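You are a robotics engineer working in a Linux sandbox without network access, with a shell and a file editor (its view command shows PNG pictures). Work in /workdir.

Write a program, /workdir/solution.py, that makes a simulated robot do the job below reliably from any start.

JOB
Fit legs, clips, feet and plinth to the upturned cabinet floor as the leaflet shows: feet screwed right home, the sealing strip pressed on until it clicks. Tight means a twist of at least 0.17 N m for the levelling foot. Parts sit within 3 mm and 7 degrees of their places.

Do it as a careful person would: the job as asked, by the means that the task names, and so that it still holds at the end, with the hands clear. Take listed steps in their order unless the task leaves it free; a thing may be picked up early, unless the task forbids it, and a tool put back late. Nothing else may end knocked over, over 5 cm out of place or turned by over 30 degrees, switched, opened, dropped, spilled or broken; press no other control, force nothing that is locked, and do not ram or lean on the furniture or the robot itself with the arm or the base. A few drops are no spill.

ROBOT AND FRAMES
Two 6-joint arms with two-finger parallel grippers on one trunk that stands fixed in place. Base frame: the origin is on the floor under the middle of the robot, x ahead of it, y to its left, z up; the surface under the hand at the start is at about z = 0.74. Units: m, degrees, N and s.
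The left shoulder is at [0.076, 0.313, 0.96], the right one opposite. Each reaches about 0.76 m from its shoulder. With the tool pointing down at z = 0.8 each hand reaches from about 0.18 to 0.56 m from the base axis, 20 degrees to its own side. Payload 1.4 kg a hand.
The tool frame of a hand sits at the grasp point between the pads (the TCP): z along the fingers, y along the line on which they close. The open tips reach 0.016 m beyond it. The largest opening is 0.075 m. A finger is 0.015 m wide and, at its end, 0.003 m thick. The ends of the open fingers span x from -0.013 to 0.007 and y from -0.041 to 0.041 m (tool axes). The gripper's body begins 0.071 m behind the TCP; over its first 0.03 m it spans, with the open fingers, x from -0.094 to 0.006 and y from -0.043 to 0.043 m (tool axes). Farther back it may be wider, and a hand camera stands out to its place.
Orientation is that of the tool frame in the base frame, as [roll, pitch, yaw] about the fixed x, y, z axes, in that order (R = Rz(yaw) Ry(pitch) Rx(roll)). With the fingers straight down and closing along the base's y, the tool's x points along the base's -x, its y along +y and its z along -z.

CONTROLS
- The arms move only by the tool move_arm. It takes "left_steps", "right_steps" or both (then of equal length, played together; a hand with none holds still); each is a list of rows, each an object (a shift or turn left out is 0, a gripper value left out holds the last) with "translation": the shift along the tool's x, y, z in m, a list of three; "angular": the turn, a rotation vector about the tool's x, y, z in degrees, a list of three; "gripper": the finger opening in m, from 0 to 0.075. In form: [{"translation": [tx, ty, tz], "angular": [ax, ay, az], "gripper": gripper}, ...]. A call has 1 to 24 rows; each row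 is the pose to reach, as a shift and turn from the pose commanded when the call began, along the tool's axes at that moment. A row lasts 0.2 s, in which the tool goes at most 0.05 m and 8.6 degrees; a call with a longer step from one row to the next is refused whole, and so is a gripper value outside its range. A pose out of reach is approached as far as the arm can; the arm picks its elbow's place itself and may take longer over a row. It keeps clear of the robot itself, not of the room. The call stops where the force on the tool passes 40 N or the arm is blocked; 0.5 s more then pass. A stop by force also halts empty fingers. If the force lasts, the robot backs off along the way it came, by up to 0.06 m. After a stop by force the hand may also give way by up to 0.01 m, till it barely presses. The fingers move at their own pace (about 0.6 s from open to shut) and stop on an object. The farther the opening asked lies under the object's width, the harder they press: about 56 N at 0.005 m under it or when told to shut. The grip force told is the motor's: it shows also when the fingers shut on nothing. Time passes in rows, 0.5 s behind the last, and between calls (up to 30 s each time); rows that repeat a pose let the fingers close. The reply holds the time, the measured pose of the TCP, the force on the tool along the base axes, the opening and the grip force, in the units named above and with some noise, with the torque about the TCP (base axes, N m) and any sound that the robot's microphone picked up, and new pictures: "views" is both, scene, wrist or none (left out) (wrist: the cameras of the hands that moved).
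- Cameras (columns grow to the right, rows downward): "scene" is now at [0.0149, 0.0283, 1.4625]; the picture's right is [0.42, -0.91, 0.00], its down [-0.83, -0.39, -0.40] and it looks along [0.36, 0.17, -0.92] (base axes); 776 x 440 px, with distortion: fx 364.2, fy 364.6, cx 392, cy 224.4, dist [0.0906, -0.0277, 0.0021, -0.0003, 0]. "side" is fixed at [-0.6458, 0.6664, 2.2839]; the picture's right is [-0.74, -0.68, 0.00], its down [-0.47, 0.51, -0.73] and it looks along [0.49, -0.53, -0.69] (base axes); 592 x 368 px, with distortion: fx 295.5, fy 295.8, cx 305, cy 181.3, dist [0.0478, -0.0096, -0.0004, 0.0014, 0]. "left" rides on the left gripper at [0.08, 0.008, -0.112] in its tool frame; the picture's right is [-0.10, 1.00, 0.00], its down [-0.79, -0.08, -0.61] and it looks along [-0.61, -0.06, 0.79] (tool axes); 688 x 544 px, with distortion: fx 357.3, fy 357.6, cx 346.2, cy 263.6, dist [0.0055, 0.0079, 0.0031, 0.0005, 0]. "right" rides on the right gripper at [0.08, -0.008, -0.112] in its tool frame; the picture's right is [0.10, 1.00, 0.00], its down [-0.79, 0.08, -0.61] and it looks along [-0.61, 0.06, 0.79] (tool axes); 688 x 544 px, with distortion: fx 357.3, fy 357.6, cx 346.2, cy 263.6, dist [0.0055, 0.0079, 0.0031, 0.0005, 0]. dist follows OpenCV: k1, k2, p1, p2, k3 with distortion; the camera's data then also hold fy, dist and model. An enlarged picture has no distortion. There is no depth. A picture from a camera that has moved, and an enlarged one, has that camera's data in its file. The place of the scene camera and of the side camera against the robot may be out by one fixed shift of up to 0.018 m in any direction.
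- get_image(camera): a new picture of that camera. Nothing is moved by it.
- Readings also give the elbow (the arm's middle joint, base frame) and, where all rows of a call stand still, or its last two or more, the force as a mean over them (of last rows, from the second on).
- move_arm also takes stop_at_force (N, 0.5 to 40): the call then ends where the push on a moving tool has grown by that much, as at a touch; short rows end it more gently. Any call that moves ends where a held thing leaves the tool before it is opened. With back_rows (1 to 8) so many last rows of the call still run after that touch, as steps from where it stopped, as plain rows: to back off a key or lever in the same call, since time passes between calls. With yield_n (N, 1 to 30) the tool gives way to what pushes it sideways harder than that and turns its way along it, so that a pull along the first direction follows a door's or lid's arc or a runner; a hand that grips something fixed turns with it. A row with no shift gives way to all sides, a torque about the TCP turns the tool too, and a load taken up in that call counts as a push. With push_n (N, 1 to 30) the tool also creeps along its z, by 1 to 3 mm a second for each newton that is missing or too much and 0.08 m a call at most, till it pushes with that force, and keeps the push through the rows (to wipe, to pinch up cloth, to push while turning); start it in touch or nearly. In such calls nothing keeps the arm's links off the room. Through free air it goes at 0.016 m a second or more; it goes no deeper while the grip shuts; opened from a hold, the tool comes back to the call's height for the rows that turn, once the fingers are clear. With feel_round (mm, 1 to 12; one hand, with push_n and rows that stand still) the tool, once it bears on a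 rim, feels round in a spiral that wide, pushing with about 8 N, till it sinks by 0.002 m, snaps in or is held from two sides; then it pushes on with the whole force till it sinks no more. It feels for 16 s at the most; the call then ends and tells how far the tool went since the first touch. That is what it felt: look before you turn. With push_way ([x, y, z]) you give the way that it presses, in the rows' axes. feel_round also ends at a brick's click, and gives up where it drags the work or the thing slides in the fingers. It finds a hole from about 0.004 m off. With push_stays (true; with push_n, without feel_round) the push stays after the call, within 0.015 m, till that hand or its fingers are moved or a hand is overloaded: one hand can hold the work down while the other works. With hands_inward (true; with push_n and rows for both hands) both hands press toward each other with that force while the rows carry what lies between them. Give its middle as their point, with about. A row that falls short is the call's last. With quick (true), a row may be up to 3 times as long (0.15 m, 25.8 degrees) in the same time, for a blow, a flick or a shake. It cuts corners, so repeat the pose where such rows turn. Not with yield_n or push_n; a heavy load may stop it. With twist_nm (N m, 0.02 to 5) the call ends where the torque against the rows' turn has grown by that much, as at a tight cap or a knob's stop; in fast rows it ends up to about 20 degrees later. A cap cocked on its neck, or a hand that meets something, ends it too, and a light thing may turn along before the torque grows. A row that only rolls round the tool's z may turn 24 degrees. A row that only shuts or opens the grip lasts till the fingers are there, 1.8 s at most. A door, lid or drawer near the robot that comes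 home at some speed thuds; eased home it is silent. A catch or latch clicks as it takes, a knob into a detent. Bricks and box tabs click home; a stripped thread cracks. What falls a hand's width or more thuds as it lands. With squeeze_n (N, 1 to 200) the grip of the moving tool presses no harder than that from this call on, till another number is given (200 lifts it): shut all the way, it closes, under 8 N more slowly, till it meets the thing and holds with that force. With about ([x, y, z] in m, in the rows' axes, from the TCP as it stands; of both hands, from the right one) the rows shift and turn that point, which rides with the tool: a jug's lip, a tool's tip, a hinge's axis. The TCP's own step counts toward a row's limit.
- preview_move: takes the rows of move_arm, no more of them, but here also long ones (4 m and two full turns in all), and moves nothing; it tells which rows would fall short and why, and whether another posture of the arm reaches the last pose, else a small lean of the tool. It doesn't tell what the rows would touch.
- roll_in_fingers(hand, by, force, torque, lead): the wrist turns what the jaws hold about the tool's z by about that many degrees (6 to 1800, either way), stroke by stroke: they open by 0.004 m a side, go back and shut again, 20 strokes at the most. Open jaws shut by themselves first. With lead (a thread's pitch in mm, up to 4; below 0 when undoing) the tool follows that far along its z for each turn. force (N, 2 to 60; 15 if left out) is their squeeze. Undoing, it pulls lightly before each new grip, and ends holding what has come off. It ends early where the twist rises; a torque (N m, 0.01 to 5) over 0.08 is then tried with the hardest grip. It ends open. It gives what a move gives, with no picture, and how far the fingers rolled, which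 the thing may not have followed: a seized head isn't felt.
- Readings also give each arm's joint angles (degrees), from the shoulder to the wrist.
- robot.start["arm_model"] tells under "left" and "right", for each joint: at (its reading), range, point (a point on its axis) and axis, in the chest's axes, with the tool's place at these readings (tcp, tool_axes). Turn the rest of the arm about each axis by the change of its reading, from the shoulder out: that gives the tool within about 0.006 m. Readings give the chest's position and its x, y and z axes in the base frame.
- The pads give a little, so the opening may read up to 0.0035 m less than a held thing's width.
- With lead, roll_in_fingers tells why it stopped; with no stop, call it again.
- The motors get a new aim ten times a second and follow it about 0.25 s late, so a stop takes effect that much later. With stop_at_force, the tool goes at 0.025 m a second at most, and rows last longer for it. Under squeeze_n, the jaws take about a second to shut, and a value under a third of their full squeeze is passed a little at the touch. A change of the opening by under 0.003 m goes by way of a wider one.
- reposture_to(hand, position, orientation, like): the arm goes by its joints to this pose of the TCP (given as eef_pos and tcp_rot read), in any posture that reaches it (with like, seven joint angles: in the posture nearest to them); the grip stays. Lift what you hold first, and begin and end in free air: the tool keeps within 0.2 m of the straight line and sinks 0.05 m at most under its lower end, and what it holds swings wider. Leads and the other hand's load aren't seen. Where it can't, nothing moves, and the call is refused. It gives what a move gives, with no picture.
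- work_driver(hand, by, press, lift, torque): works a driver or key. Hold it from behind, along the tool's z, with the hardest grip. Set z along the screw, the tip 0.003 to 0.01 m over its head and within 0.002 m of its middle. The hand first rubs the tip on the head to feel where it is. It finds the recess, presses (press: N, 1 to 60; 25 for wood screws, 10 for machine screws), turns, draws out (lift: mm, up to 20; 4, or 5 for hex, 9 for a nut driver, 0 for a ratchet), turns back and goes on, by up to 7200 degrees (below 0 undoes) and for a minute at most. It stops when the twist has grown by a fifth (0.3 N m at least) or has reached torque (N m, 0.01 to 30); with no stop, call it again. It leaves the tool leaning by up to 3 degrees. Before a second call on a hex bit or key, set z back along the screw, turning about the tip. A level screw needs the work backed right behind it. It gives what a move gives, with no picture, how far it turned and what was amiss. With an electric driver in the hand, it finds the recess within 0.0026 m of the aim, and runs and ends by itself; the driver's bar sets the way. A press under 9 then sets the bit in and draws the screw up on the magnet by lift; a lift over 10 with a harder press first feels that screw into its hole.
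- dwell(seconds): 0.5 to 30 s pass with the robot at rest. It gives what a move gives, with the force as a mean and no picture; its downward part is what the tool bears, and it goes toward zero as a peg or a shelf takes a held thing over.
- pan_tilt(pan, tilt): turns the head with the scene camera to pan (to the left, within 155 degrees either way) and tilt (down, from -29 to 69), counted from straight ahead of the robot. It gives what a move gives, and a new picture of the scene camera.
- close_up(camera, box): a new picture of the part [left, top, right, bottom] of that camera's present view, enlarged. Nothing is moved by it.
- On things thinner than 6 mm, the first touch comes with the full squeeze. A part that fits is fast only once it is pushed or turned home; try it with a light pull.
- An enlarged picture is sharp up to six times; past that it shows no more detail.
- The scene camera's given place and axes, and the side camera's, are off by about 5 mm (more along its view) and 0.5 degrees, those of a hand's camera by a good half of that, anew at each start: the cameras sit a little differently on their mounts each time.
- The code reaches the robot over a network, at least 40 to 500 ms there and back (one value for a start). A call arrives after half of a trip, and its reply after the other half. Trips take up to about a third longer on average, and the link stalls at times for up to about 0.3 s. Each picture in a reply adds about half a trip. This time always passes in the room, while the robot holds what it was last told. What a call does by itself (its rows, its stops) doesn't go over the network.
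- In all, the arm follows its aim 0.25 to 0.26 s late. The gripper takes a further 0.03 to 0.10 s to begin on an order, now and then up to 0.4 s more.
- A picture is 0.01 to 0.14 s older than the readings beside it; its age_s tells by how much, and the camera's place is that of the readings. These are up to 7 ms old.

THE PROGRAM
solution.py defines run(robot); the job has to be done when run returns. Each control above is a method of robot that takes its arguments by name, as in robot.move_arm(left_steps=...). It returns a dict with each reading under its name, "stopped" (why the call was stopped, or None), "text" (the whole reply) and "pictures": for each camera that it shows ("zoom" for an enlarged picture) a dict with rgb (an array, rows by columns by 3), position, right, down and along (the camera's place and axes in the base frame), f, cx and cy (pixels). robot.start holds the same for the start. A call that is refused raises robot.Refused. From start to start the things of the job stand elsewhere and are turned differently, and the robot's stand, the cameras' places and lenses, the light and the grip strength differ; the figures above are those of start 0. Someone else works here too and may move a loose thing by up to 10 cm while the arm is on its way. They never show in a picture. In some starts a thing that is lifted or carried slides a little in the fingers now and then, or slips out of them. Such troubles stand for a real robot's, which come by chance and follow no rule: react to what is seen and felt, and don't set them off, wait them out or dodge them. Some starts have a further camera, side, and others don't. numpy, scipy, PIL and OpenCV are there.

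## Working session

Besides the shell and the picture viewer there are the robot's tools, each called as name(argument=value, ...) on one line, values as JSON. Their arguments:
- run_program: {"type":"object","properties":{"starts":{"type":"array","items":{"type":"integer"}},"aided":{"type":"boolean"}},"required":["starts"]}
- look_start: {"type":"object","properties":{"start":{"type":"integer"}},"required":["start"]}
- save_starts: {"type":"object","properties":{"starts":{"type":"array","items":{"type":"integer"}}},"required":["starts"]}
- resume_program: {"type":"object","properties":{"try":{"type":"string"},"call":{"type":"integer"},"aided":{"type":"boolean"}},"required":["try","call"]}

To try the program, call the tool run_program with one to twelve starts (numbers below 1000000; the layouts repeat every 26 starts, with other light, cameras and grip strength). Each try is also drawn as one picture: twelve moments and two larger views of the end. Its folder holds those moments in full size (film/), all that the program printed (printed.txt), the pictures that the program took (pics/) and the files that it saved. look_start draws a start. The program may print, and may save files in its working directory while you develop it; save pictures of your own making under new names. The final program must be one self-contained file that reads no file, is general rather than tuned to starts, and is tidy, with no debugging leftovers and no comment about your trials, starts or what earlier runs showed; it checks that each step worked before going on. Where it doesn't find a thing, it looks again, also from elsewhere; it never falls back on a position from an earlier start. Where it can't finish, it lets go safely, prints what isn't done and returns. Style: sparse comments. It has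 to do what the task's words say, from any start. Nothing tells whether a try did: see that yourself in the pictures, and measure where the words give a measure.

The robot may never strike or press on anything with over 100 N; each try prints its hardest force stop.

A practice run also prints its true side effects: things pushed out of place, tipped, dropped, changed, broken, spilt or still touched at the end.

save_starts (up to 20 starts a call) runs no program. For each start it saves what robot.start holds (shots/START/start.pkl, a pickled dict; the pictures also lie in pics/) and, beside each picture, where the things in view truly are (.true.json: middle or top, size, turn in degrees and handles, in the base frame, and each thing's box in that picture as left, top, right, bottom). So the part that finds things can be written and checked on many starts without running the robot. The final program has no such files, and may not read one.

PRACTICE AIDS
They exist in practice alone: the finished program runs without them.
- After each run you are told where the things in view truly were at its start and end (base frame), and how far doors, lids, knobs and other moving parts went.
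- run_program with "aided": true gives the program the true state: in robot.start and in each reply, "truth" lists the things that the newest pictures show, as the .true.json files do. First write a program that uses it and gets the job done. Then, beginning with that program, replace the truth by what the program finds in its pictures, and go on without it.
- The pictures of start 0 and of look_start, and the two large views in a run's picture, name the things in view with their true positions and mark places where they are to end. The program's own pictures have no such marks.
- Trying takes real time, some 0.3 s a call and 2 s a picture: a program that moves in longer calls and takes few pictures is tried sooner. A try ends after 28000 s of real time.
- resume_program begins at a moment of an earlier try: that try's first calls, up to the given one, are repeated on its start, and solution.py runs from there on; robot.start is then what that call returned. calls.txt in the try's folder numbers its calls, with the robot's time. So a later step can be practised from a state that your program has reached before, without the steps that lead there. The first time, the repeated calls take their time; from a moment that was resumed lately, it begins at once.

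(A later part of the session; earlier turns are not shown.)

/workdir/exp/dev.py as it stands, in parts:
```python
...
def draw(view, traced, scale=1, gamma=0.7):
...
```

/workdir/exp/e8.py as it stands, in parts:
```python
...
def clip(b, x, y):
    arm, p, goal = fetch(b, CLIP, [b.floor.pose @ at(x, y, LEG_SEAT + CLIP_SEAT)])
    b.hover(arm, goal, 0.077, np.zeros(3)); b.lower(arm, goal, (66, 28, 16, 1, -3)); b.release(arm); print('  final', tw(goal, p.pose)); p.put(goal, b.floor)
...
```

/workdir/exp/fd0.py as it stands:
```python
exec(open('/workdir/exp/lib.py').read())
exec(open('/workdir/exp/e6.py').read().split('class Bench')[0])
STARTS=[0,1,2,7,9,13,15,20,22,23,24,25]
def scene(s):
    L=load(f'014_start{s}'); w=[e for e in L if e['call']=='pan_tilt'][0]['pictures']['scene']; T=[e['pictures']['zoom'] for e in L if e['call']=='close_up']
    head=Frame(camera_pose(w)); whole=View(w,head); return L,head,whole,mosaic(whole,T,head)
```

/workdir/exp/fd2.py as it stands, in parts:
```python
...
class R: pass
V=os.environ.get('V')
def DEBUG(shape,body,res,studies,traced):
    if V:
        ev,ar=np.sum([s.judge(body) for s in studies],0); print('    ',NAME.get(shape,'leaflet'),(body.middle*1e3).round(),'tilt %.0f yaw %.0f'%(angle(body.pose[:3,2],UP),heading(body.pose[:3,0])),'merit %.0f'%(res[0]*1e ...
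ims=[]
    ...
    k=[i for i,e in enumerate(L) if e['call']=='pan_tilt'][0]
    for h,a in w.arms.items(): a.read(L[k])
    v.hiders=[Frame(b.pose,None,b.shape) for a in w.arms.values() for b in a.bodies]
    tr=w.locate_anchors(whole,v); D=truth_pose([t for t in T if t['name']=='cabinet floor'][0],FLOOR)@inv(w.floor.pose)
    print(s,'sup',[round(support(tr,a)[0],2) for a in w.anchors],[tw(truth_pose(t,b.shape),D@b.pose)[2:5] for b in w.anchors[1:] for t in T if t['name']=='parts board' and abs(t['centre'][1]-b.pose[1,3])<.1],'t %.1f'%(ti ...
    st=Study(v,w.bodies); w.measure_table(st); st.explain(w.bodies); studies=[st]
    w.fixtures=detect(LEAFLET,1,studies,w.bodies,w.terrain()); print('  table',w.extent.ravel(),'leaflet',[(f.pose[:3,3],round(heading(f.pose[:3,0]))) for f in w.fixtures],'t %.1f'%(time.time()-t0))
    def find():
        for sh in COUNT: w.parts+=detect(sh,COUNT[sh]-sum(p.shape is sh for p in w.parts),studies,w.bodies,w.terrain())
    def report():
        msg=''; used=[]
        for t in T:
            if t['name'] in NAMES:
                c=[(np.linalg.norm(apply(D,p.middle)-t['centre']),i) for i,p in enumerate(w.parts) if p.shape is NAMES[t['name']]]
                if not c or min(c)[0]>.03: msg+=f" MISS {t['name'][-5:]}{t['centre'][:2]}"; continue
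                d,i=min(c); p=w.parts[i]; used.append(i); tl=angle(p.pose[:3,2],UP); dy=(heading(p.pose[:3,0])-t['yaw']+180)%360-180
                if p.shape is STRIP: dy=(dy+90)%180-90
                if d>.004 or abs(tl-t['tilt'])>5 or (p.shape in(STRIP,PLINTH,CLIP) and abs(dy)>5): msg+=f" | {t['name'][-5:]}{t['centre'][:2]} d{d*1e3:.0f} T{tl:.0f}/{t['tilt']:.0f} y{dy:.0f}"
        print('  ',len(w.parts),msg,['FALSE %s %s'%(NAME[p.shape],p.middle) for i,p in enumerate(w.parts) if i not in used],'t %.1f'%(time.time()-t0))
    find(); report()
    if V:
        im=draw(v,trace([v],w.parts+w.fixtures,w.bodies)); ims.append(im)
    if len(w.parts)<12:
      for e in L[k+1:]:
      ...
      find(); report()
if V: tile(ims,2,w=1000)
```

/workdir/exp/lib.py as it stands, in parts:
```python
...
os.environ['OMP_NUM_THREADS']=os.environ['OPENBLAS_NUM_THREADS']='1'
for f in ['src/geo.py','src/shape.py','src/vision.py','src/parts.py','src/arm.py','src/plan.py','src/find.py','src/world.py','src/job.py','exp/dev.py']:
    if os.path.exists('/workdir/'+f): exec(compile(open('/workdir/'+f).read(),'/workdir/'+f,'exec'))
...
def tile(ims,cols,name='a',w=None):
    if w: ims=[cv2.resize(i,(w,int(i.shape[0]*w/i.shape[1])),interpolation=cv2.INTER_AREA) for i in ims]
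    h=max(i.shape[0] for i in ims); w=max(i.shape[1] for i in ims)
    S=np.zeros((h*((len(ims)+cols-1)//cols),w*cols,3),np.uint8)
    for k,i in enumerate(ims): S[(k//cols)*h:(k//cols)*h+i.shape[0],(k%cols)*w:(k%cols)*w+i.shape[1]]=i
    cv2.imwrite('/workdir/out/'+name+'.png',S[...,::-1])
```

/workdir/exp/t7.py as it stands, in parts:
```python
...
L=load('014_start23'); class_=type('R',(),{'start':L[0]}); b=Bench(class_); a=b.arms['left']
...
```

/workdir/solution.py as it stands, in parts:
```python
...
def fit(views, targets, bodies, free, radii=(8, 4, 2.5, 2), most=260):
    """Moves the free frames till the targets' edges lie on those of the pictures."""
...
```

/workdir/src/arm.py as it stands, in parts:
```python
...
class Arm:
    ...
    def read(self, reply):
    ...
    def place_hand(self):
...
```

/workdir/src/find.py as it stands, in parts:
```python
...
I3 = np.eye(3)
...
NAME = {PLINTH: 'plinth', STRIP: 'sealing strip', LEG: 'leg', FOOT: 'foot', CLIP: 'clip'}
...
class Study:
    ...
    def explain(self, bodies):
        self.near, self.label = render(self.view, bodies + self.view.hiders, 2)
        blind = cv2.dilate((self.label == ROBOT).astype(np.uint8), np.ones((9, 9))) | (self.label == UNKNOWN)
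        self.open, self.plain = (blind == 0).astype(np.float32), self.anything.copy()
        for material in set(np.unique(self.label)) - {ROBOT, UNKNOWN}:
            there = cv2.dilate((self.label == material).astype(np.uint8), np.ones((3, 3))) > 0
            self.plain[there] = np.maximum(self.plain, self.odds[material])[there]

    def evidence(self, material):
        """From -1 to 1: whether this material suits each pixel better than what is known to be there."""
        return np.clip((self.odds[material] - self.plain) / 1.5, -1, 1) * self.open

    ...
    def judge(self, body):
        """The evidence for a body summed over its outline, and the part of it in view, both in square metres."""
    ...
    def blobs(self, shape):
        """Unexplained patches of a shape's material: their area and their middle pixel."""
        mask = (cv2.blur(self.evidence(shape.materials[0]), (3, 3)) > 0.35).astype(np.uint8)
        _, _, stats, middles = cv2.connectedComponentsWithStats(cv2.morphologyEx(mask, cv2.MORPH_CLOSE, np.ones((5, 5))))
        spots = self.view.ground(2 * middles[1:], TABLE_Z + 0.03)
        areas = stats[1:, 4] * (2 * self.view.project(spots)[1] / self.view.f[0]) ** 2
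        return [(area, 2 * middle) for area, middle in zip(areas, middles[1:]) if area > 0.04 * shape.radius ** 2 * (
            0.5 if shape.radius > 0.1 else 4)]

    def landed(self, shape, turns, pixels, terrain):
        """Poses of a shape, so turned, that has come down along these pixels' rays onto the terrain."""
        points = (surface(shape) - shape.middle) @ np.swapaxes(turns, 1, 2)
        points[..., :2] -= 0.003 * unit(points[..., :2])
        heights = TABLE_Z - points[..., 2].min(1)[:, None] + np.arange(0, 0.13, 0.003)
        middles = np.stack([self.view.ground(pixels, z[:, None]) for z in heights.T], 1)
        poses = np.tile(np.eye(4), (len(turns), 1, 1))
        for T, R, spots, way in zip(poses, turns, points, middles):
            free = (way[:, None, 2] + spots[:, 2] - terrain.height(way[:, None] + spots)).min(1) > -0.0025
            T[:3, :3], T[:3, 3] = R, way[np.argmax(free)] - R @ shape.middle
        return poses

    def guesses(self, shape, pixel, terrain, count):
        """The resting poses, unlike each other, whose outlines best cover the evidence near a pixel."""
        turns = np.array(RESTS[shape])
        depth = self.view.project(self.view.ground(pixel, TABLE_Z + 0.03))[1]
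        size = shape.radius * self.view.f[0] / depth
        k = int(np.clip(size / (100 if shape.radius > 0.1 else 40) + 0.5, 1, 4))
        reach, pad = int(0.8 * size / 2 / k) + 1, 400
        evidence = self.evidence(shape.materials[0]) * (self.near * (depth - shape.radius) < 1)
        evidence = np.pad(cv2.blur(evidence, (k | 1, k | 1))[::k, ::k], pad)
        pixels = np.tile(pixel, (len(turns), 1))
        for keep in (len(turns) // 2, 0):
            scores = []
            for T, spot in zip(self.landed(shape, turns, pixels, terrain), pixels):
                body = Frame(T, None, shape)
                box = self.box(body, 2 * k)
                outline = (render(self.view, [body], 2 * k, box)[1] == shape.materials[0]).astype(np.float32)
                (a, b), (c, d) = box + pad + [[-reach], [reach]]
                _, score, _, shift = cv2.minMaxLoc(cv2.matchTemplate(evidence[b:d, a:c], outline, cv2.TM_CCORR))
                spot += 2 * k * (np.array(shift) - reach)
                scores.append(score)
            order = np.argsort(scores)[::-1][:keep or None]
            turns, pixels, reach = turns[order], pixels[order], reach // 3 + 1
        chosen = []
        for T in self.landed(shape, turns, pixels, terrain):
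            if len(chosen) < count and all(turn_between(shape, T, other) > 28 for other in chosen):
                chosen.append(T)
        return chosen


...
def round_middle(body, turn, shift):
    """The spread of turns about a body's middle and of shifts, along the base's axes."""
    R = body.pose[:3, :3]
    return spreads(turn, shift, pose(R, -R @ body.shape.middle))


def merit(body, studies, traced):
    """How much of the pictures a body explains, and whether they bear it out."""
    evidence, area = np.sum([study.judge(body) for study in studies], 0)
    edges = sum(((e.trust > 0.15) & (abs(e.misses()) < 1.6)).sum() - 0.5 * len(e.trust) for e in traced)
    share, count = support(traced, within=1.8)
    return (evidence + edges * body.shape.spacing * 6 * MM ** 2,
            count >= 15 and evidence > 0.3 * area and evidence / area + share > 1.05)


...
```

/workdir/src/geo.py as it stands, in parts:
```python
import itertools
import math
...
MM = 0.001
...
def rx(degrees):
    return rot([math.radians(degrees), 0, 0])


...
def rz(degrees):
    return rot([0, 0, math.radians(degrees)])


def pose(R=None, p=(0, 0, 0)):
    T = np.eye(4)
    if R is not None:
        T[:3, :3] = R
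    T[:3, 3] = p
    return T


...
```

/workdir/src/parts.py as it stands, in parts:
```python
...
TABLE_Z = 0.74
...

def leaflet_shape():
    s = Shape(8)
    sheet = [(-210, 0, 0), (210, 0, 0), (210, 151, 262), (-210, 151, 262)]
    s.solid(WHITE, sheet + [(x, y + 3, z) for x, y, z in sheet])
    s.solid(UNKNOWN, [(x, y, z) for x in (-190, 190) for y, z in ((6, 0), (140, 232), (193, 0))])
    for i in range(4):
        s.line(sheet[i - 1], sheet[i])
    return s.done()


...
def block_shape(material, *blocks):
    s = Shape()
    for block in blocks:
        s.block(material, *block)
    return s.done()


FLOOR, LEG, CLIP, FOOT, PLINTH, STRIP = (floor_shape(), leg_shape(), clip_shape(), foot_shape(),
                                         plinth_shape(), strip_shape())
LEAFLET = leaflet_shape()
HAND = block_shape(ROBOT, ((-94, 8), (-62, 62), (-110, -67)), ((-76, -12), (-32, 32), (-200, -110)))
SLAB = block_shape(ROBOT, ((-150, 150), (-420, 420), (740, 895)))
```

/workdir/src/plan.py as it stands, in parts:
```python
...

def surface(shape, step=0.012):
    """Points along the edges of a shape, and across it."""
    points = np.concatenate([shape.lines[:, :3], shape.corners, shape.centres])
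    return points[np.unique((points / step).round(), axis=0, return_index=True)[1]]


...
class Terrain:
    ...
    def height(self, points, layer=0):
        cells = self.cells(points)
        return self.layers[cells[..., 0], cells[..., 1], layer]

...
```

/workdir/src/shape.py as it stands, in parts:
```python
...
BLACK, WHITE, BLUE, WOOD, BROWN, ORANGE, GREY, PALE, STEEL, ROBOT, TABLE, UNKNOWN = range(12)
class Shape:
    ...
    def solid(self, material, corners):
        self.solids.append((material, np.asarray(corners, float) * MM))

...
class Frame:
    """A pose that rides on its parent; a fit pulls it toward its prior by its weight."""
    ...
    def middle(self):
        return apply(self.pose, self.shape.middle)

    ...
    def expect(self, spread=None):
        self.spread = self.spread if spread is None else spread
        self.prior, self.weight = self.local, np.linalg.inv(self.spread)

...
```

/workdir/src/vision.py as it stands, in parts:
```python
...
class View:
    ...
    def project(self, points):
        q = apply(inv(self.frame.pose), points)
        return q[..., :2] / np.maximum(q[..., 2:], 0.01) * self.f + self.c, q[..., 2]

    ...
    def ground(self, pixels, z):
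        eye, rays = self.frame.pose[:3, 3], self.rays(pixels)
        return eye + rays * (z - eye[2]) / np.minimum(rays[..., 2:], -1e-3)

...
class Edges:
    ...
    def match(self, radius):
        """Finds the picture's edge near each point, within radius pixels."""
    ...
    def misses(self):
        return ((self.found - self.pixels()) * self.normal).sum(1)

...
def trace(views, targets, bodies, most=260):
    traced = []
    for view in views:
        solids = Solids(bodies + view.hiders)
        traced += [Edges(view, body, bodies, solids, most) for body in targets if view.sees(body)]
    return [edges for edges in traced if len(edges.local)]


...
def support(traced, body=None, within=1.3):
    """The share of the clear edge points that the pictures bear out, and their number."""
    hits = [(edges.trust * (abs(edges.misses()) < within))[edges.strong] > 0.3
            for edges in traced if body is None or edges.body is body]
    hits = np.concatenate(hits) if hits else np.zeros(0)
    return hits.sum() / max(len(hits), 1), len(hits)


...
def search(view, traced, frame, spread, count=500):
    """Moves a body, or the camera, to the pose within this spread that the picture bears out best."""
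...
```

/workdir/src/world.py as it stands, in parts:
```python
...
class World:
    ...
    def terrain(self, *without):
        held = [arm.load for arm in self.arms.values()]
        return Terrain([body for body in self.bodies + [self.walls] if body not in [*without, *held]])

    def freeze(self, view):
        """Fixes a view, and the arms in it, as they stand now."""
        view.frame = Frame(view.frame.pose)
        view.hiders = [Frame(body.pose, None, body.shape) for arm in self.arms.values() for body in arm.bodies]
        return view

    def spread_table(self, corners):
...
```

```bash
cd /workdir && V=1 python3 exp/fd2.py 2 2>&1 | head -24 | cut -c1-170; cat > exp/fd3.py <<'E'
exec(open('/workdir/exp/fd2.py').read().split("    w.fixtures=detect")[0].replace("ims=[]","ims=[];sys.argv=sys.argv[:2]"))
im=v.rgb[::2,::2].copy(); lab=st.label; im[(lab!=np.roll(lab,1,0))|(lab!=np.roll(lab,1,1))]=(255,0,0); ims=[im]
for m in (WHITE,BROWN,PALE,BLACK,GREY):
    e=st.evidence(m); ims.append(np.dstack([np.clip(-e,0,1)*90,np.clip(e,0,1)*255,(1-st.open)*90]).astype(np.uint8))
tile(ims,3)
E
python3 exp/fd3.py 2
```

```text
2 sup [np.float64(0.91), np.float64(0.77), np.float64(0.7)] [array([-0.  , -0.31, -0.11]), array([-0.1 ,  0.01, -0.  ])] t 3.1
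     leaflet [700. 270. 870.] tilt 1 yaw -87 merit 63062 True ev 0.68 area 90807 sup 0.95 57 1
  table [ 0.18 -0.35  0.99  0.89] leaflet [(array([0.6 , 0.27, 0.74]), -87)] t 3.3
     plinth [431. 796. 754.] tilt 91 yaw 162 merit 5060 True ev 0.69 area 5860 sup 0.94 49 1
     plinth [408. 718. 778.] tilt 90 yaw -170 merit 896 False ev 0.24 area 6189 sup 0.26 53 1
     plinth [423. 783. 765.] tilt 90 yaw -17 merit 981 False ev 0.15 area 6087 sup 0.64 45 1
     plinth [422. 784. 753.] tilt 89 yaw 162 merit 1443 False ev 0.18 area 5951 sup 0.88 25 1
     sealing strip [593. 209. 768.] tilt 179 yaw 90 merit 2948 True ev 0.52 area 7914 sup 0.86 36 1
     sealing strip [591. 208. 767.] tilt 1 yaw 89 merit 3250 True ev 0.45 area 7890 sup 0.95 38 1
     sealing strip [592. 208. 766.] tilt 89 yaw -91 merit 3556 True ev 0.46 area 7517 sup 0.92 39 1
     sealing strip [592. 209. 766.] tilt 91 yaw 89 merit 2877 True ev 0.47 area 7583 sup 0.97 30 1
     leg [192.  60. 756.] tilt 94 yaw 120 merit 128 False ev 0.41 area 1767 sup 0.21 68 1
     leg [182.  52. 765.] tilt 73 yaw 86 merit 517 True ev 0.91 area 1031 sup 0.28 36 1
     leg [182.  58. 787.] tilt 25 yaw 90 merit -118 False ev 0.38 area 1051 sup 0.31 36 1
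     leg [187.  48. 756.] tilt 94 yaw -143 merit 126 False ev 0.30 area 1303 sup 0.24 37 1
     leg [ 180. -184.  765.] tilt 75 yaw -87 merit 657 True ev 0.90 area 879 sup 0.28 29 1
     leg [ 181. -178.  765.] tilt 73 yaw 85 merit 478 True ev 0.81 area 1020 sup 0.47 51 1
     leg [ 176. -174.  788.] tilt 24 yaw -91 merit 307 True ev 0.75 area 897 sup 0.42 31 1
     leg [ 174. -186.  788.] tilt 13 yaw -135 merit -13 True ev 0.76 area 678 sup 0.39 38 1
     leg [181. 199. 765.] tilt 76 yaw 86 merit 623 True ev 0.92 area 857 sup 0.26 31 1
     leg [183. 177. 756.] tilt 94 yaw 70 merit 565 True ev 0.90 area 874 sup 0.27 30 1
     leg [178. 210. 787.] tilt 21 yaw 91 merit 207 True ev 0.79 area 795 sup 0.47 32 1
     leg [176. 197. 788.] tilt 12 yaw 137 merit -121 False ev 0.76 area 608 sup 0.28 32 1
     leg [441. 438. 765.] tilt 92 yaw -7 merit 1765 True ev 0.56 area 2950 sup 0.55 64 1
2 sup [np.float64(0.91), np.float64(0.77), np.float64(0.7)] [array([-0.  , -0.31, -0.11]), array([-0.1 ,  0.01, -0.  ])] t 2.9
```

View /workdir/out/a.png

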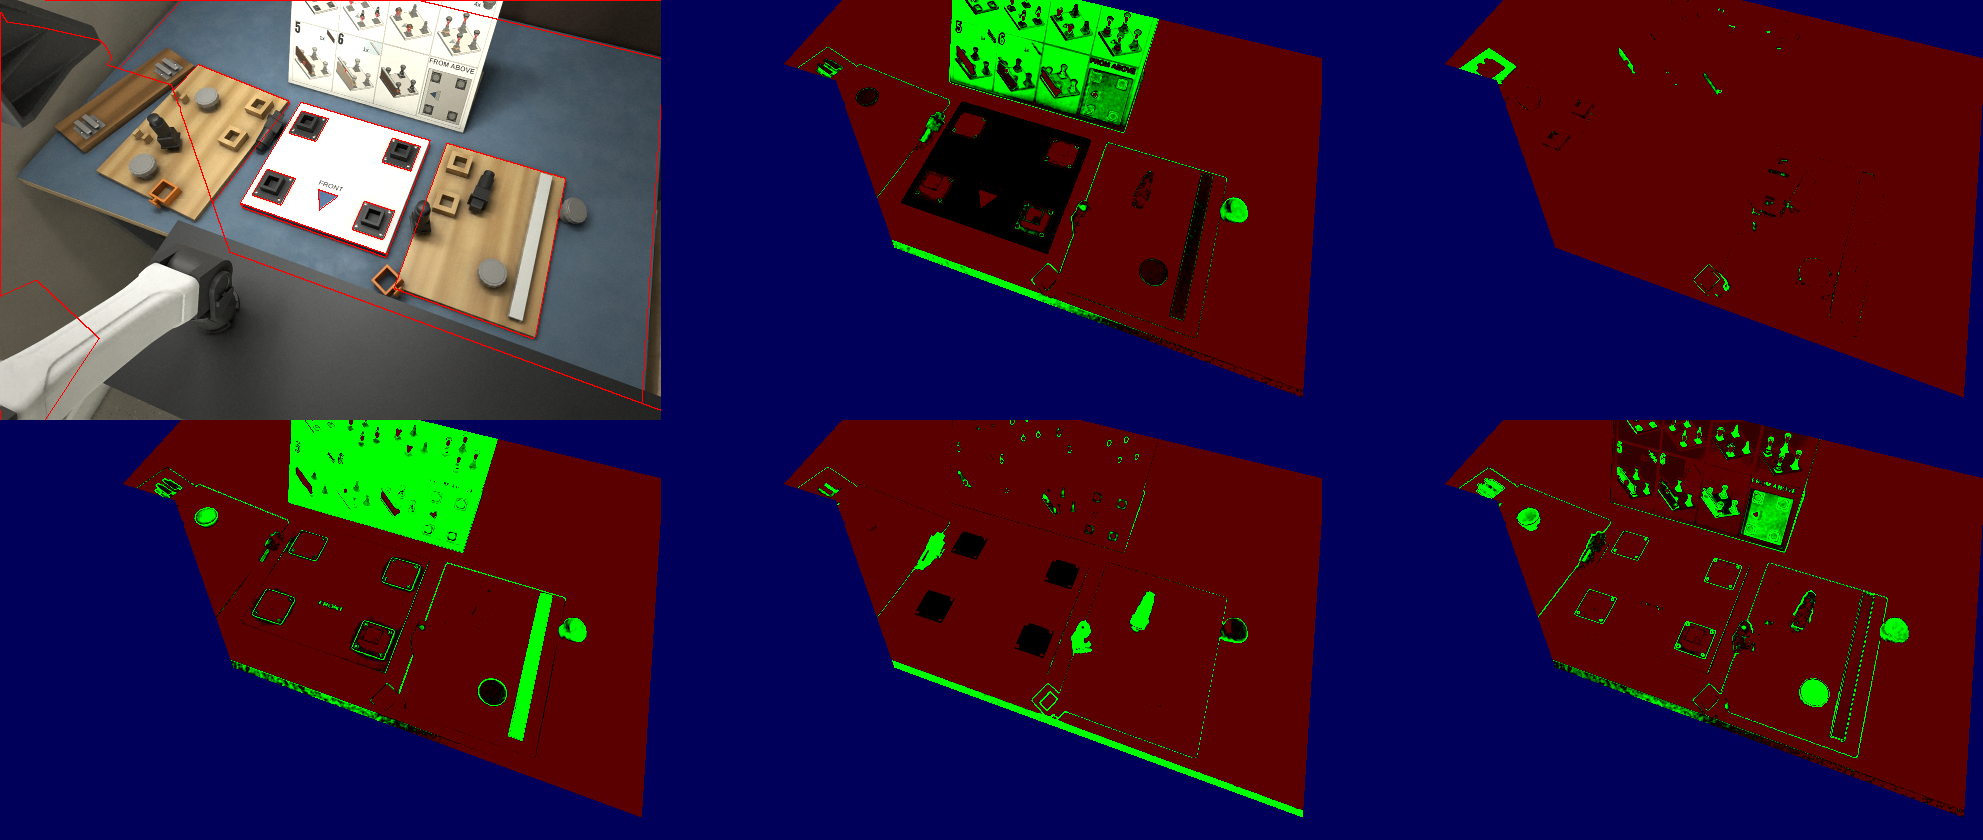

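```bash
cd /workdir && python3 - <<'E'
p='src/parts.py'; s=open(p).read()
s=s.replace("def leaflet_shape():","def leaflet_shape(material):").replace("s.solid(WHITE, sheet +","s.solid(material, sheet +")
s=s.replace("LEAFLET = leaflet_shape()","LEAFLET, LEAFLET_STAND = leaflet_shape(WHITE), leaflet_shape(UNKNOWN)")
s=s.replace("SLAB = block_shape(ROBOT, ((-150, 150), (-420, 420), (740, 895)))","SLAB, SLAB_SHADE = (block_shape(ROBOT, ((-150, 150 + more), (-420 - more, 420 + more), (845, 895))) for more in (0, 24))")
open(p,'w').write(s)
p='src/find.py'; s=open(p).read()
s=s.replace("blind = cv2.dilate((self.label == ROBOT).astype(np.uint8), np.ones((9, 9))) | (self.label == UNKNOWN)","blind = cv2.dilate(np.isin(self.label, (ROBOT, UNKNOWN)).astype(np.uint8), np.ones((7, 7)))")
s=s.replace("""        _, _, stats, middles = cv2.connectedComponentsWithStats(cv2.morphologyEx(mask, cv2.MORPH_CLOSE, np.ones((5, 5))))
        spots = self.view.ground(2 * middles[1:], TABLE_Z + 0.03)
        areas = stats[1:, 4] * (2 * self.view.project(spots)[1] / self.view.f[0]) ** 2
        return [(area, 2 * middle) for area, middle in zip(areas, middles[1:]) if area > 0.04 * shape.radius ** 2 * (
            0.5 if shape.radius > 0.1 else 4)]
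""","""        if shape is not CLIP:
            mask = cv2.morphologyEx(mask, cv2.MORPH_OPEN, np.ones((3, 3)))
        _, _, stats, middles = cv2.connectedComponentsWithStats(cv2.morphologyEx(mask, cv2.MORPH_CLOSE, np.ones((5, 5))))
        depths = self.view.project(self.view.ground(2 * middles[1:], TABLE_Z + 0.03))[1]
        areas = stats[1:, 4] * (2 * depths / self.view.f[0]) ** 2
        return [(area, 2 * middle) for area, middle, depth in zip(areas, middles[1:], depths)
                if area > 0.008 * shape.radius and 0.08 < depth < self.view.f[0] / 550]
""")
s=s.replace("count >= 15 and evidence > 0.3 * area and evidence / area + share > 1.05","count >= 25 and share > 0.5 and evidence > 0.3 * area and evidence / area + share > 1.15")
open(p,'w').write(s)
p='src/world.py'; s=open(p).read()
s=s.replace("""for body in arm.bodies]
""","""for body in arm.bodies]
        view.hiders.append(Frame(self.slab.pose, None, SLAB_SHADE))
""")
open(p,'w').write(s)
p='exp/fd2.py'; s=open(p).read()
s=s.replace("for h,a in w.arms.items(): a.read(L[k])","""for h,a in w.arms.items(): a.read(L[k]); j=L[k][h+'_joint angles']; a.g=np.radians([j[0],j[1],j[3],j[4],j[5]-90,j[6]]); a.place_hand()""")
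s=s.replace("v.hiders=[Frame(b.pose,None,b.shape) for a in w.arms.values() for b in a.bodies]","w.freeze(v)")
s=s.replace("w.terrain()); print('  table'","w.terrain()); w.fixtures[0].shape=LEAFLET_STAND; st.explain(w.bodies); print('  table'")
s=s.replace("[round(support(tr,a)[0],2) for a in w.anchors]","np.array([support(tr,a)[0] for a in w.anchors])")
s=s.replace("    if V:\n        ev","    if V and V in NAME.get(shape,'leaflet'):\n        ev")
open(p,'w').write(s)
E
(python3 exp/fd2.py 0 1 2 7 9 13 > out/o1.txt 2>&1 &  python3 exp/fd2.py 15 20 22 23 24 25 > out/o2.txt 2>&1; wait); cat out/o1.txt out/o2.txt | sed 's/array//g' | cut -c1-330
```

```text
0 sup [0.89 0.43 0.91] [([-0.14,  0.83, -0.19]), ([-0.48,  0.94,  0.85])] t 2.9
  table [ 0.12 -0.35  0.94  0.88] leaflet [(([0.54, 0.28, 0.74]), -85)] t 3.1
   11  |  clip[0.197, 0.08] d5 T12/26 y1 | t leg[0.407, 0.442] d7 T88/101 y-128 MISS  foot[0.324, 0.725] |  foot[0.355, -0.203] d7 T17/0 y-9 |  foot[0.203, 0.0] d7 T19/0 y-142 | strip[0.308, -0.14] d10 T2/0 y-1 [] t 6.9
   12  |  clip[0.197, 0.08] d5 T12/26 y1 | t leg[0.407, 0.442] d7 T88/101 y-128 |  foot[0.324, 0.725] d7 T12/0 y-35 |  foot[0.355, -0.203] d7 T17/0 y-9 |  foot[0.203, 0.0] d7 T19/0 y-142 | strip[0.308, -0.14] d10 T2/0 y-1 [] t 7.8
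1 sup [0.99 0.77 0.63] [([-0.15, -0.87,  0.28]), ([-0.02,  0.11, -0.11])] t 2.8
  table [ 0.26 -0.46  1.07  0.78] leaflet [(([0.68, 0.17, 0.74]), -87)] t 3.0
   10  |  clip[0.406, -0.14] d7 T1/0 y-0 MISS t leg[0.409, -0.008] MISS  foot[0.292, 0.232] |  foot[0.5, -0.33] d7 T72/0 y109 [] t 7.5
   10  |  clip[0.406, -0.14] d7 T1/0 y-0 MISS t leg[0.409, -0.008] MISS  foot[0.292, 0.232] |  foot[0.5, -0.33] d7 T72/0 y109 [] t 12.3
2 sup [0.9  0.66 0.7 ] [([ 0.01, -0.59,  0.04]), ([-0.09,  0.22, -0.16])] t 3.2
  table [ 0.18 -0.35  0.99  0.89] leaflet [(([0.6 , 0.27, 0.74]), -88)] t 3.4
   11  MISS t leg[0.431, 0.436] |  clip[0.223, 0.555] d12 T78/0 y14 |  foot[0.284, -0.078] d7 T22/0 y109 [] t 7.5
   12  | t leg[0.431, 0.436] d4 T98/100 y133 |  clip[0.223, 0.555] d12 T78/0 y14 |  foot[0.284, -0.078] d7 T22/0 y109 [] t 9.7
7 sup [0.97 0.54 0.65] [([-0.22, -0.13,  1.  ]), ([-0.3 ,  0.09, -2.05])] t 2.9
  table [ 0.12 -0.46  0.93  0.77] leaflet [(([0.54, 0.16, 0.75]), -90)] t 3.1
   11  | linth[0.325, 0.552] d18 T2/0 y1 |  foot[0.563, 0.422] d13 T25/180 y167 |  foot[0.521, -0.121] d1 T7/0 y76 MISS  foot[0.316, 0.457] [] t 7.0
   11  | linth[0.325, 0.552] d18 T2/0 y1 |  foot[0.563, 0.422] d13 T25/180 y167 |  foot[0.521, -0.121] d1 T7/0 y76 MISS  foot[0.316, 0.457] [] t 9.9
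9 sup [0.88 0.5  0.84] [([ 0.19, -0.42, -1.54]), ([-0.2 ,  0.14,  1.42])] t 2.8
  table [ 0.21 -0.4   1.04  0.83] leaflet [(([0.64, 0.22, 0.74]), -89)] t 3.0
   11  MISS t leg[0.477, 0.525] | t leg[0.487, -0.06] d11 T81/94 y173 | linth[0.425, 0.602] d17 T1/0 y1 |  foot[0.391, 0.514] d1 T6/0 y59 MISS  foot[0.385, 0.684] |  foot[0.425, -0.247] d6 T16/0 y23 ['FALSE leg [0.5  0.55 0.77]'] t 6.7
   12  MISS t leg[0.477, 0.525] | t leg[0.487, -0.06] d11 T81/94 y173 | linth[0.425, 0.602] d17 T1/0 y1 |  foot[0.391, 0.514] d1 T6/0 y59 |  foot[0.385, 0.684] d6 T13/0 y-104 |  foot[0.425, -0.247] d6 T16/0 y23 ['FALSE leg [0.5  0.55 0.77]'] t 7.6
13 sup [0.98 0.59 0.68] [([-0.07, -0.14,  1.65]), ([-0.42,  0.17, -2.17])] t 2.7
  table [ 0.22 -0.46  1.03  0.78] leaflet [(([0.64, 0.16, 0.75]), -89)] t 2.9
   12  MISS t leg[0.639, 0.419] | t leg[0.492, 0.449] d10 T90/100 y176 | t leg[0.472, -0.067] d4 T75/76 y134 |  foot[0.492, 0.491] d7 T3/0 y-172 |  foot[0.364, -0.034] d6 T20/0 y-169 ['FALSE leg [0.68 0.44 0.76]'] t 6.5
15 sup [0.98 0.66 0.56] [([ 0.48, -0.11, -3.38]), ([0.5 , 0.4 , 2.03])] t 2.9
  table [ 0.2  -0.52  0.95  0.72] leaflet [(([0.62, 0.1 , 0.75]), -89)] t 3.1
   10  MISS t leg[0.461, 0.249] | linth[0.412, 0.615] d5 T90/90 y180 MISS  foot[0.485, 0.316] | strip[0.414, -0.389] d4 T178/180 y-0 [] t 6.9
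   12  | linth[0.412, 0.615] d5 T90/90 y180 |  foot[0.485, 0.316] d5 T9/0 y-60 | strip[0.414, -0.389] d4 T178/180 y-0 [] t 10.0
20 sup [0.99 0.45 0.85] [([ 0.15, -0.67, -0.35]), ([-0.17, -0.34, -0.39])] t 2.8
  table [ 0.16 -0.4   0.98  0.84] leaflet [(([0.58, 0.25, 0.74]), -91)] t 3.0
   11  | t leg[0.524, -0.013] d14 T0/0 y179 |  foot[0.241, -0.007] d7 T13/0 y167 MISS  foot[0.205, 0.286] |  foot[0.333, -0.078] d6 T24/0 y67 [] t 6.6
   12  | t leg[0.524, -0.013] d14 T0/0 y179 |  foot[0.241, -0.007] d7 T13/0 y167 |  foot[0.205, 0.286] d3 T11/0 y-86 |  foot[0.333, -0.078] d6 T24/0 y67 [] t 9.0
22 sup [0.86 0.54 0.75] [([-0.21, -0.  ,  1.52]), ([-0.36,  0.17, -2.  ])] t 2.8
  table [ 0.26 -0.46  1.08  0.78] leaflet [(([0.67, 0.19, 0.75]), -88)] t 3.0
   11  | t leg[0.617, 0.43] d18 T0/0 y-90 | linth[0.455, 0.588] d20 T2/0 y1 MISS  foot[0.522, 0.423] MISS  foot[0.495, 0.655] |  foot[0.676, -0.104] d9 T15/0 y61 ['FALSE foot [0.24 0.66 0.76]'] t 6.8
   12  | t leg[0.617, 0.43] d18 T0/0 y-90 | linth[0.455, 0.588] d20 T2/0 y1 MISS  foot[0.522, 0.423] |  foot[0.495, 0.655] d7 T10/0 y-136 |  foot[0.676, -0.104] d9 T15/0 y61 ['FALSE foot [0.24 0.66 0.76]'] t 7.8
23 sup [0.97 0.66 0.74] [([ 0.14, -0.26, -0.89]), ([-0.06,  0.27, -0.13])] t 3.0
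  table [ 0.11 -0.46  0.93  0.77] leaflet [(([0.53, 0.16, 0.75]), -89)] t 3.2
   10  MISS  clip[0.198, 0.425] |  clip[0.204, -0.046] d8 T1/0 y-90 | t leg[0.345, 0.006] d7 T93/82 y-100 MISS  foot[0.384, 0.632] |  foot[0.39, 0.472] d8 T4/0 y-3 |  foot[0.271, -0.039] d6 T23/0 y-91 MISS t leg[0.26, 0.464] [] t 6.7
   12  |  clip[0.204, -0.046] d8 T1/0 y-90 | t leg[0.345, 0.006] d7 T93/82 y-100 |  foot[0.39, 0.472] d8 T4/0 y-3 |  foot[0.271, -0.039] d6 T23/0 y-91 MISS t leg[0.26, 0.464] [] t 9.2
24 sup [0.85 0.48 0.86] [([ 0.06, -0.23, -0.1 ]), ([-0.21,  0.41,  0.05])] t 2.9
  table [ 0.11 -0.34  0.94  0.9 ] leaflet [(([0.52, 0.33, 0.74]), -90)] t 3.1
   11  MISS  clip[0.185, 0.016] |  foot[0.52, 0.59] d6 T2/0 y-99 |  foot[0.477, 0.016] d7 T21/0 y15 MISS  foot[0.325, 0.744] | strip[0.261, -0.124] d14 T1/0 y1 ['FALSE foot [0.57 0.12 0.86]'] t 7.0
   12  |  foot[0.52, 0.59] d6 T2/0 y-99 |  foot[0.477, 0.016] d7 T21/0 y15 MISS  foot[0.325, 0.744] | strip[0.261, -0.124] d14 T1/0 y1 ['FALSE foot [0.57 0.12 0.86]'] t 8.5
25 sup [0.9  0.74 0.85] [([-0.41, -0.95, -0.03]), ([ 0.39, -0.24, -1.15])] t 2.8
  table [ 0.27 -0.36  1.08  0.88] leaflet [(([0.69, 0.22, 0.74]), -83)] t 3.0
   10  MISS t leg[0.66, 0.41] | t leg[0.4, 0.426] d8 T91/100 y163 | linth[0.492, 0.774] d6 T90/90 y-1 MISS  foot[0.626, 0.546] |  foot[0.625, -0.097] d9 T24/0 y-168 [] t 6.8
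   11  MISS t leg[0.66, 0.41] | t leg[0.4, 0.426] d8 T91/100 y163 | linth[0.492, 0.774] d6 T90/90 y-1 |  foot[0.625, -0.097] d9 T24/0 y-168 [] t 10.3
```

```bash
cd /workdir && python3 - <<'E'
p='src/find.py'; s=open(p).read()
a=s.index("        points = (surface(shape) - shape.middle)"); b=s.index("    def guesses")
s=s[:a]+'''        points = (surface(shape) - shape.middle) @ np.swapaxes(turns, 1, 2)
        rises = np.arange(0, 0.12, 0.003)
        heights = TABLE_Z - points[..., 2].min(1)[:, None] + rises
        middles = np.stack([self.view.ground(pixels, z[:, None]) for z in heights.T], 1)
        poses = np.tile(np.eye(4), (len(turns), 1, 1))
        for T, R, spots, way in zip(poses, turns, points, middles):
            sunk = terrain.height(way[:, None] + spots) - way[:, None, 2] - spots[:, 2]
            cost = np.clip(sunk, 0, 0.015).mean(1) + 0.03 * rises - 0.5 * np.minimum(sunk.max(1), 0)
            T[:3, :3], T[:3, 3] = R, way[cost.argmin()] - R @ shape.middle
        return poses

'''+s[b:]
a=s.index("def merit(")
s=s[:a]+'''def unrest(body, terrain):
    """How far a body would still drop or topple; it may be a little beside where it is thought to be."""
    leans = np.array([I3] + [rz(turn) @ rx(10) @ rz(-turn) for turn in range(0, 360, 45)])
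    points = (surface(body.shape, 0.005) - body.shape.middle) @ np.swapaxes(leans @ body.pose[:3, :3], 1, 2)
    drops = []
    for shift in np.array([(0, 0, 0), (3, 0, 0), (-3, 0, 0), (0, 3, 0), (0, -3, 0)]) * MM:
        rest = (terrain.height(body.middle + shift + points) - points[..., 2]).max(1)
        drops.append(rest[0] - rest.min() + 0.3 * min(abs(body.middle[2] - rest[0]), 0.008))
    return min(drops)


def merit(body, studies, traced):
    """How much of the pictures a body explains (square metres), and how well, from 0 to 2."""
    evidence, area = np.sum([study.judge(body) for study in studies], 0)
    edges = sum(((e.trust > 0.15) & (abs(e.misses()) < 1.6)).sum() - 0.5 * len(e.trust) for e in traced)
    share, count = support(traced, within=1.8)
    plausible = count >= 25 and share > 0.45 and evidence > 0.3 * area
    return evidence + edges * body.shape.spacing * 6 * MM ** 2, evidence / area + share if plausible else 0


def best_guess(guesses, study, studies, bodies, terrain):
    """Fits guessed bodies to the pictures. Returns the best one, and how well they bear it out."""
    shape, spot = guesses[0].shape, guesses[0].middle
    others = [other for other in studies if other is not study and other.judge(guesses[0])[1] > 0.006 * shape.radius]
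    studies = [study] + sorted(others, key=lambda other: other.view.project(spot)[1] / other.view.f[0])[:2]
    views, results = [other.view for other in studies], []
    for body in guesses:
        body.expect(round_middle(body, 2 if shape.radius > 0.1 else 6, (4, 4, 2)))
        search(views[0], trace(views[:1], [body], bodies + [body]), body, body.spread, 300)
        fit(views[:1], [body], bodies + [body], [body], (4, 2.5), 150)
        traced = fit(views, [body], bodies + [body], [body], (6, 4, 2.5, 2), 150)
        score, quality = merit(body, studies, traced)
        results.append((score - 0.15 * unrest(body, terrain), quality, body))
        DEBUG(shape, body, results[-1], studies, traced, terrain)
    return max(results, key=lambda result: result[0])[:0:-1]


def detect(shape, count, studies, bodies, terrain):
    """Finds up to count more bodies of a shape."""
    found, tried = {}, []
    while sum(quality > 1.5 for quality in found.values()) < count and len(tried) < count + 6:
        blobs = [(area, pixel, study) for study in studies for area, pixel in study.blobs(shape)
                 if not any(study is other and np.linalg.norm(pixel - spot) < 12 for spot, other in tried)]
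        if not blobs:
            break
        _, pixel, study = max(blobs, key=lambda blob: blob[0])
        tried.append((pixel, study))
        guesses = [Frame(T, None, shape) for T in study.guesses(shape, pixel, terrain, 6 if shape is LEG else 4)]
        body, quality = best_guess(guesses, study, studies, bodies + list(found), terrain)
        if quality > 1.1 and all(np.linalg.norm(body.middle - other.middle) > 0.028 for other in found):
            found[body] = quality
            for study in studies:
                study.explain(bodies + list(found))
    return sorted(found, key=found.get, reverse=True)[:count]
'''
open(p,'w').write(s)
p='src/plan.py'; s=open(p).read()
s=s.replace("def surface(shape","@functools.lru_cache(None)\ndef surface(shape")
open(p,'w').write(s)
p='src/geo.py'; s=open(p).read()
s=s.replace("import itertools","import functools\nimport itertools")
open(p,'w').write(s)
p='exp/fd2.py'; s=open(p).read()
s=s.replace("studies,traced):","studies,traced,terrain):").replace("res[1],'ev","'q %.2f unrest %.1f'%(res[1],unrest(body,terrain)*1e3),'ev")
s=s.replace("""    find(); report()
    if V:
        im=draw(v,trace([v],w.parts+w.fixtures,w.bodies)); ims.append(im)
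    if len(w.parts)<12:""","    if 1:")
s=s.replace("""      find(); report()
""","""      find(); report()
    if V: ims+=[draw(st.view,[e for e in trace([st.view],w.parts,w.bodies) if e.match(2) or 1]) for st in studies]
""").replace("tile(ims,2,w=1000)","tile(ims,3,w=660)")
s=s.replace("    print(s,'sup'","    if V: print(s,'sup'").replace("print('  table'","V and print('  table'").replace("print('  ',len(w.parts)","print(s,len(w.parts)")
s=s.replace("w.terrain())\n    def report","w.terrain()); [st.explain(w.bodies) for st in studies]\n    def report")
open(p,'w').write(s)
E
cat > exp/all.sh <<'E'
(python3 exp/fd2.py 0 1 2 7 9 13 > out/o1.txt 2>&1 &  python3 exp/fd2.py 15 20 22 23 24 25 > out/o2.txt 2>&1; wait); cat out/o1.txt out/o2.txt | sed 's/array//g' | cut -c1-330
E
bash exp/all.sh
```

```text
0 12  | t leg[0.469, 0.013] d4 T1/0 y-179 |  clip[0.197, 0.08] d5 T12/26 y1 | t leg[0.407, 0.442] d6 T87/101 y-125 |  foot[0.324, 0.725] d7 T12/0 y-30 |  foot[0.355, -0.203] d3 T8/0 y141 |  foot[0.203, 0.0] d7 T19/0 y-142 | strip[0.308, -0.14] d8 T2/0 y-0 [] t 10.4
1 11  | t leg[0.409, -0.008] d9 T92/100 y114 MISS  foot[0.292, 0.232] [] t 13.4
2 12  | t leg[0.431, 0.436] d11 T90/100 y4 [] t 12.7
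7 11  MISS  foot[0.316, 0.457] [] t 15.6
9 12  | t leg[0.487, -0.06] d6 T83/94 y176 |  foot[0.385, 0.684] d7 T13/0 y-132 [] t 9.9
13 12  | t leg[0.612, -0.082] d4 T1/0 y-74 | t leg[0.492, 0.449] d5 T101/100 y-158 |  foot[0.492, 0.491] d4 T7/0 y-174 |  foot[0.408, 0.497] d4 T24/0 y-101 [] t 10.2
15 12  | linth[0.412, 0.615] d4 T90/90 y-180 [] t 14.1
20 12  | t leg[0.524, -0.013] d10 T2/0 y180 |  foot[0.205, 0.286] d3 T11/0 y-116 [] t 15.1
22 11  | t leg[0.617, 0.43] d13 T0/0 y-89 MISS  foot[0.522, 0.423] |  foot[0.495, 0.655] d7 T8/0 y-166 [] t 10.9
23 10  MISS t leg[0.298, 0.421] MISS  foot[0.39, 0.472] MISS  foot[0.271, -0.039] MISS t leg[0.26, 0.464] ['FALSE leg [0.13 0.44 0.85]'] t 14.8
24 12  [] t 11.5
25 11  MISS t leg[0.66, 0.41] | t leg[0.4, 0.426] d6 T95/100 y141 [] t 13.8
```

```bash
cd /workdir && V=foot python3 exp/fd2.py 7 | cut -c1-140 | head -40
```

```text
7 sup [0.97 0.54 0.67] [array([-0.21, -0.14,  0.99]), array([-0.29,  0.09, -2.02])] t 2.5
  table [ 0.12 -0.46  0.93  0.77] leaflet [(array([0.54, 0.16, 0.75]), -90)] t 2.7
     foot [ 389. -318.  761.] tilt 16 yaw -31 merit 3370 q 1.38 unrest 2.6 ev 0.69 area 5500 sup 0.69 120 3
     foot [ 392. -317.  761.] tilt 21 yaw -120 merit 4630 q 1.66 unrest 0.0 ev 0.73 area 5576 sup 0.92 129 3
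     foot [ 392. -321.  761.] tilt 14 yaw 150 merit 2978 q 1.06 unrest 3.2 ev 0.60 area 5852 sup 0.46 131 3
     foot [ 390. -321.  761.] tilt 11 yaw 60 merit 3366 q 1.19 unrest 2.6 ev 0.61 area 5859 sup 0.58 134 3
     foot [319. 452. 769.] tilt 2 yaw 65 merit 2089 q 0.00 unrest 0.1 ev 0.23 area 5923 sup 0.80 166 3
     foot [319. 452. 768.] tilt 4 yaw 147 merit 1962 q 0.00 unrest 0.2 ev 0.23 area 5930 sup 0.76 165 3
     foot [318. 453. 769.] tilt 9 yaw -27 merit 1156 q 0.00 unrest 2.1 ev 0.22 area 5928 sup 0.75 170 3
     foot [319. 453. 768.] tilt 16 yaw -121 merit 1292 q 0.00 unrest 3.6 ev 0.23 area 5863 sup 0.75 165 3
     foot [ 524. -125.  756.] tilt 0 yaw 2 merit 3987 q 1.32 unrest 0.1 ev 0.62 area 5670 sup 0.70 115 3
     foot [ 528. -124.  762.] tilt 54 yaw -151 merit 2691 q 1.11 unrest 0.8 ev 0.51 area 6050 sup 0.60 113 3
     foot [ 525. -122.  762.] tilt 60 yaw -119 merit 2369 q 1.07 unrest 1.5 ev 0.53 area 5952 sup 0.53 122 3
     foot [562. 421. 762.] tilt 75 yaw 150 merit 2030 q 1.02 unrest 1.1 ev 0.45 area 6256 sup 0.57 189 3
     foot [559. 417. 758.] tilt 31 yaw 120 merit 2742 q 1.07 unrest 3.1 ev 0.58 area 6166 sup 0.49 170 3
     foot [559. 424. 760.] tilt 28 yaw -150 merit 1765 q 0.00 unrest 2.5 ev 0.38 area 6408 sup 0.41 157 3
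     foot [564. 420. 760.] tilt 68 yaw 180 merit 2350 q 0.98 unrest 1.2 ev 0.47 area 6433 sup 0.51 175 3
     foot [567. 418. 755.] tilt 180 yaw 0 merit 8150 q 1.68 unrest 0.0 ev 0.69 area 6373 sup 0.98 257 3
     foot [559. 413. 760.] tilt 62 yaw 121 merit 2368 q 1.08 unrest 2.1 ev 0.57 area 5985 sup 0.51 193 3
     foot [557. 418. 761.] tilt 62 yaw -91 merit 2751 q 1.09 unrest 1.8 ev 0.55 area 5865 sup 0.54 175 3
     foot [557. 414. 759.] tilt 30 yaw 90 merit 2279 q 0.00 unrest 2.7 ev 0.53 area 6247 sup 0.40 166 3
     foot [370. 557. 872.] tilt 28 yaw -30 merit -5039 q 0.00 unrest 2.3 ev -0.72 area 4255 sup 0.12 125 3
     foot [454. 532. 774.] tilt 70 yaw 90 merit -4001 q 0.00 unrest 2.4 ev -0.80 area 2818 sup 0.12 121 3
     foot [373. 560. 868.] tilt 72 yaw -90 merit -5005 q 0.00 unrest 4.0 ev -0.75 area 4084 sup 0.19 114 3
     foot [375. 557. 873.] tilt 23 yaw -150 merit -4728 q 0.00 unrest 2.1 ev -0.74 area 4324 sup 0.12 109 3
     foot [248. 200. 779.] tilt 20 yaw 0 merit -4388 q 0.00 unrest 0.9 ev -0.52 area 5083 sup 0.07 150 3
     foot [253. 202. 780.] tilt 65 yaw -30 merit -4287 q 0.00 unrest 0.6 ev -0.52 area 4170 sup 0.17 183 3
     foot [253. 200. 781.] tilt 70 yaw 120 merit -4314 q 0.00 unrest 0.2 ev -0.48 area 4264 sup 0.12 197 3
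     foot [253. 201. 778.] tilt 29 yaw 150 merit -4376 q 0.00 unrest 1.9 ev -0.51 area 5087 sup 0.13 159 3
     foot [595. -78. 832.] tilt 19 yaw -30 merit -4519 q 0.00 unrest 4.7 ev -0.69 area 2635 sup 0.10 115 3
     foot [617. -77. 819.] tilt 70 yaw 90 merit -3847 q 0.00 unrest 2.5 ev -0.67 area 2651 sup 0.19 119 3
     foot [599. -77. 844.] tilt 70 yaw -120 merit -4358 q 0.00 unrest 2.4 ev -0.69 area 2391 sup 0.07 107 3
     foot [607. -80. 840.] tilt 71 yaw -180 merit -3699 q 0.00 unrest 2.4 ev -0.74 area 2657 sup 0.10 87 3
     foot [ 391. -290.  774.] tilt 67 yaw 90 merit -2405 q 0.00 unrest 0.1 ev -0.27 area 5361 sup 0.26 88 3
     foot [ 391. -297.  774.] tilt 67 yaw -30 merit -2860 q 0.00 unrest 1.0 ev -0.16 area 5145 sup 0.18 130 3
     foot [ 389. -297.  774.] tilt 71 yaw -150 merit -2017 q 0.00 unrest 0.0 ev -0.12 area 4821 sup 0.19 83 3
     foot [ 393. -300.  773.] tilt 27 yaw 90 merit -2835 q 0.00 unrest 2.3 ev -0.21 area 5765 sup 0.16 89 3
     foot [249.  46. 796.] tilt 69 yaw -0 merit -3530 q 0.00 unrest 3.6 ev -0.54 area 3592 sup 0.16 146 3
     foot [259.  47. 782.] tilt 68 yaw 90 merit -3814 q 0.00 unrest 2.5 ev -0.56 area 4587 sup 0.27 137 3
     foot [254.  48. 796.] tilt 67 yaw -29 merit -4007 q 0.00 unrest 3.4 ev -0.54 area 3876 sup 0.19 131 3
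```

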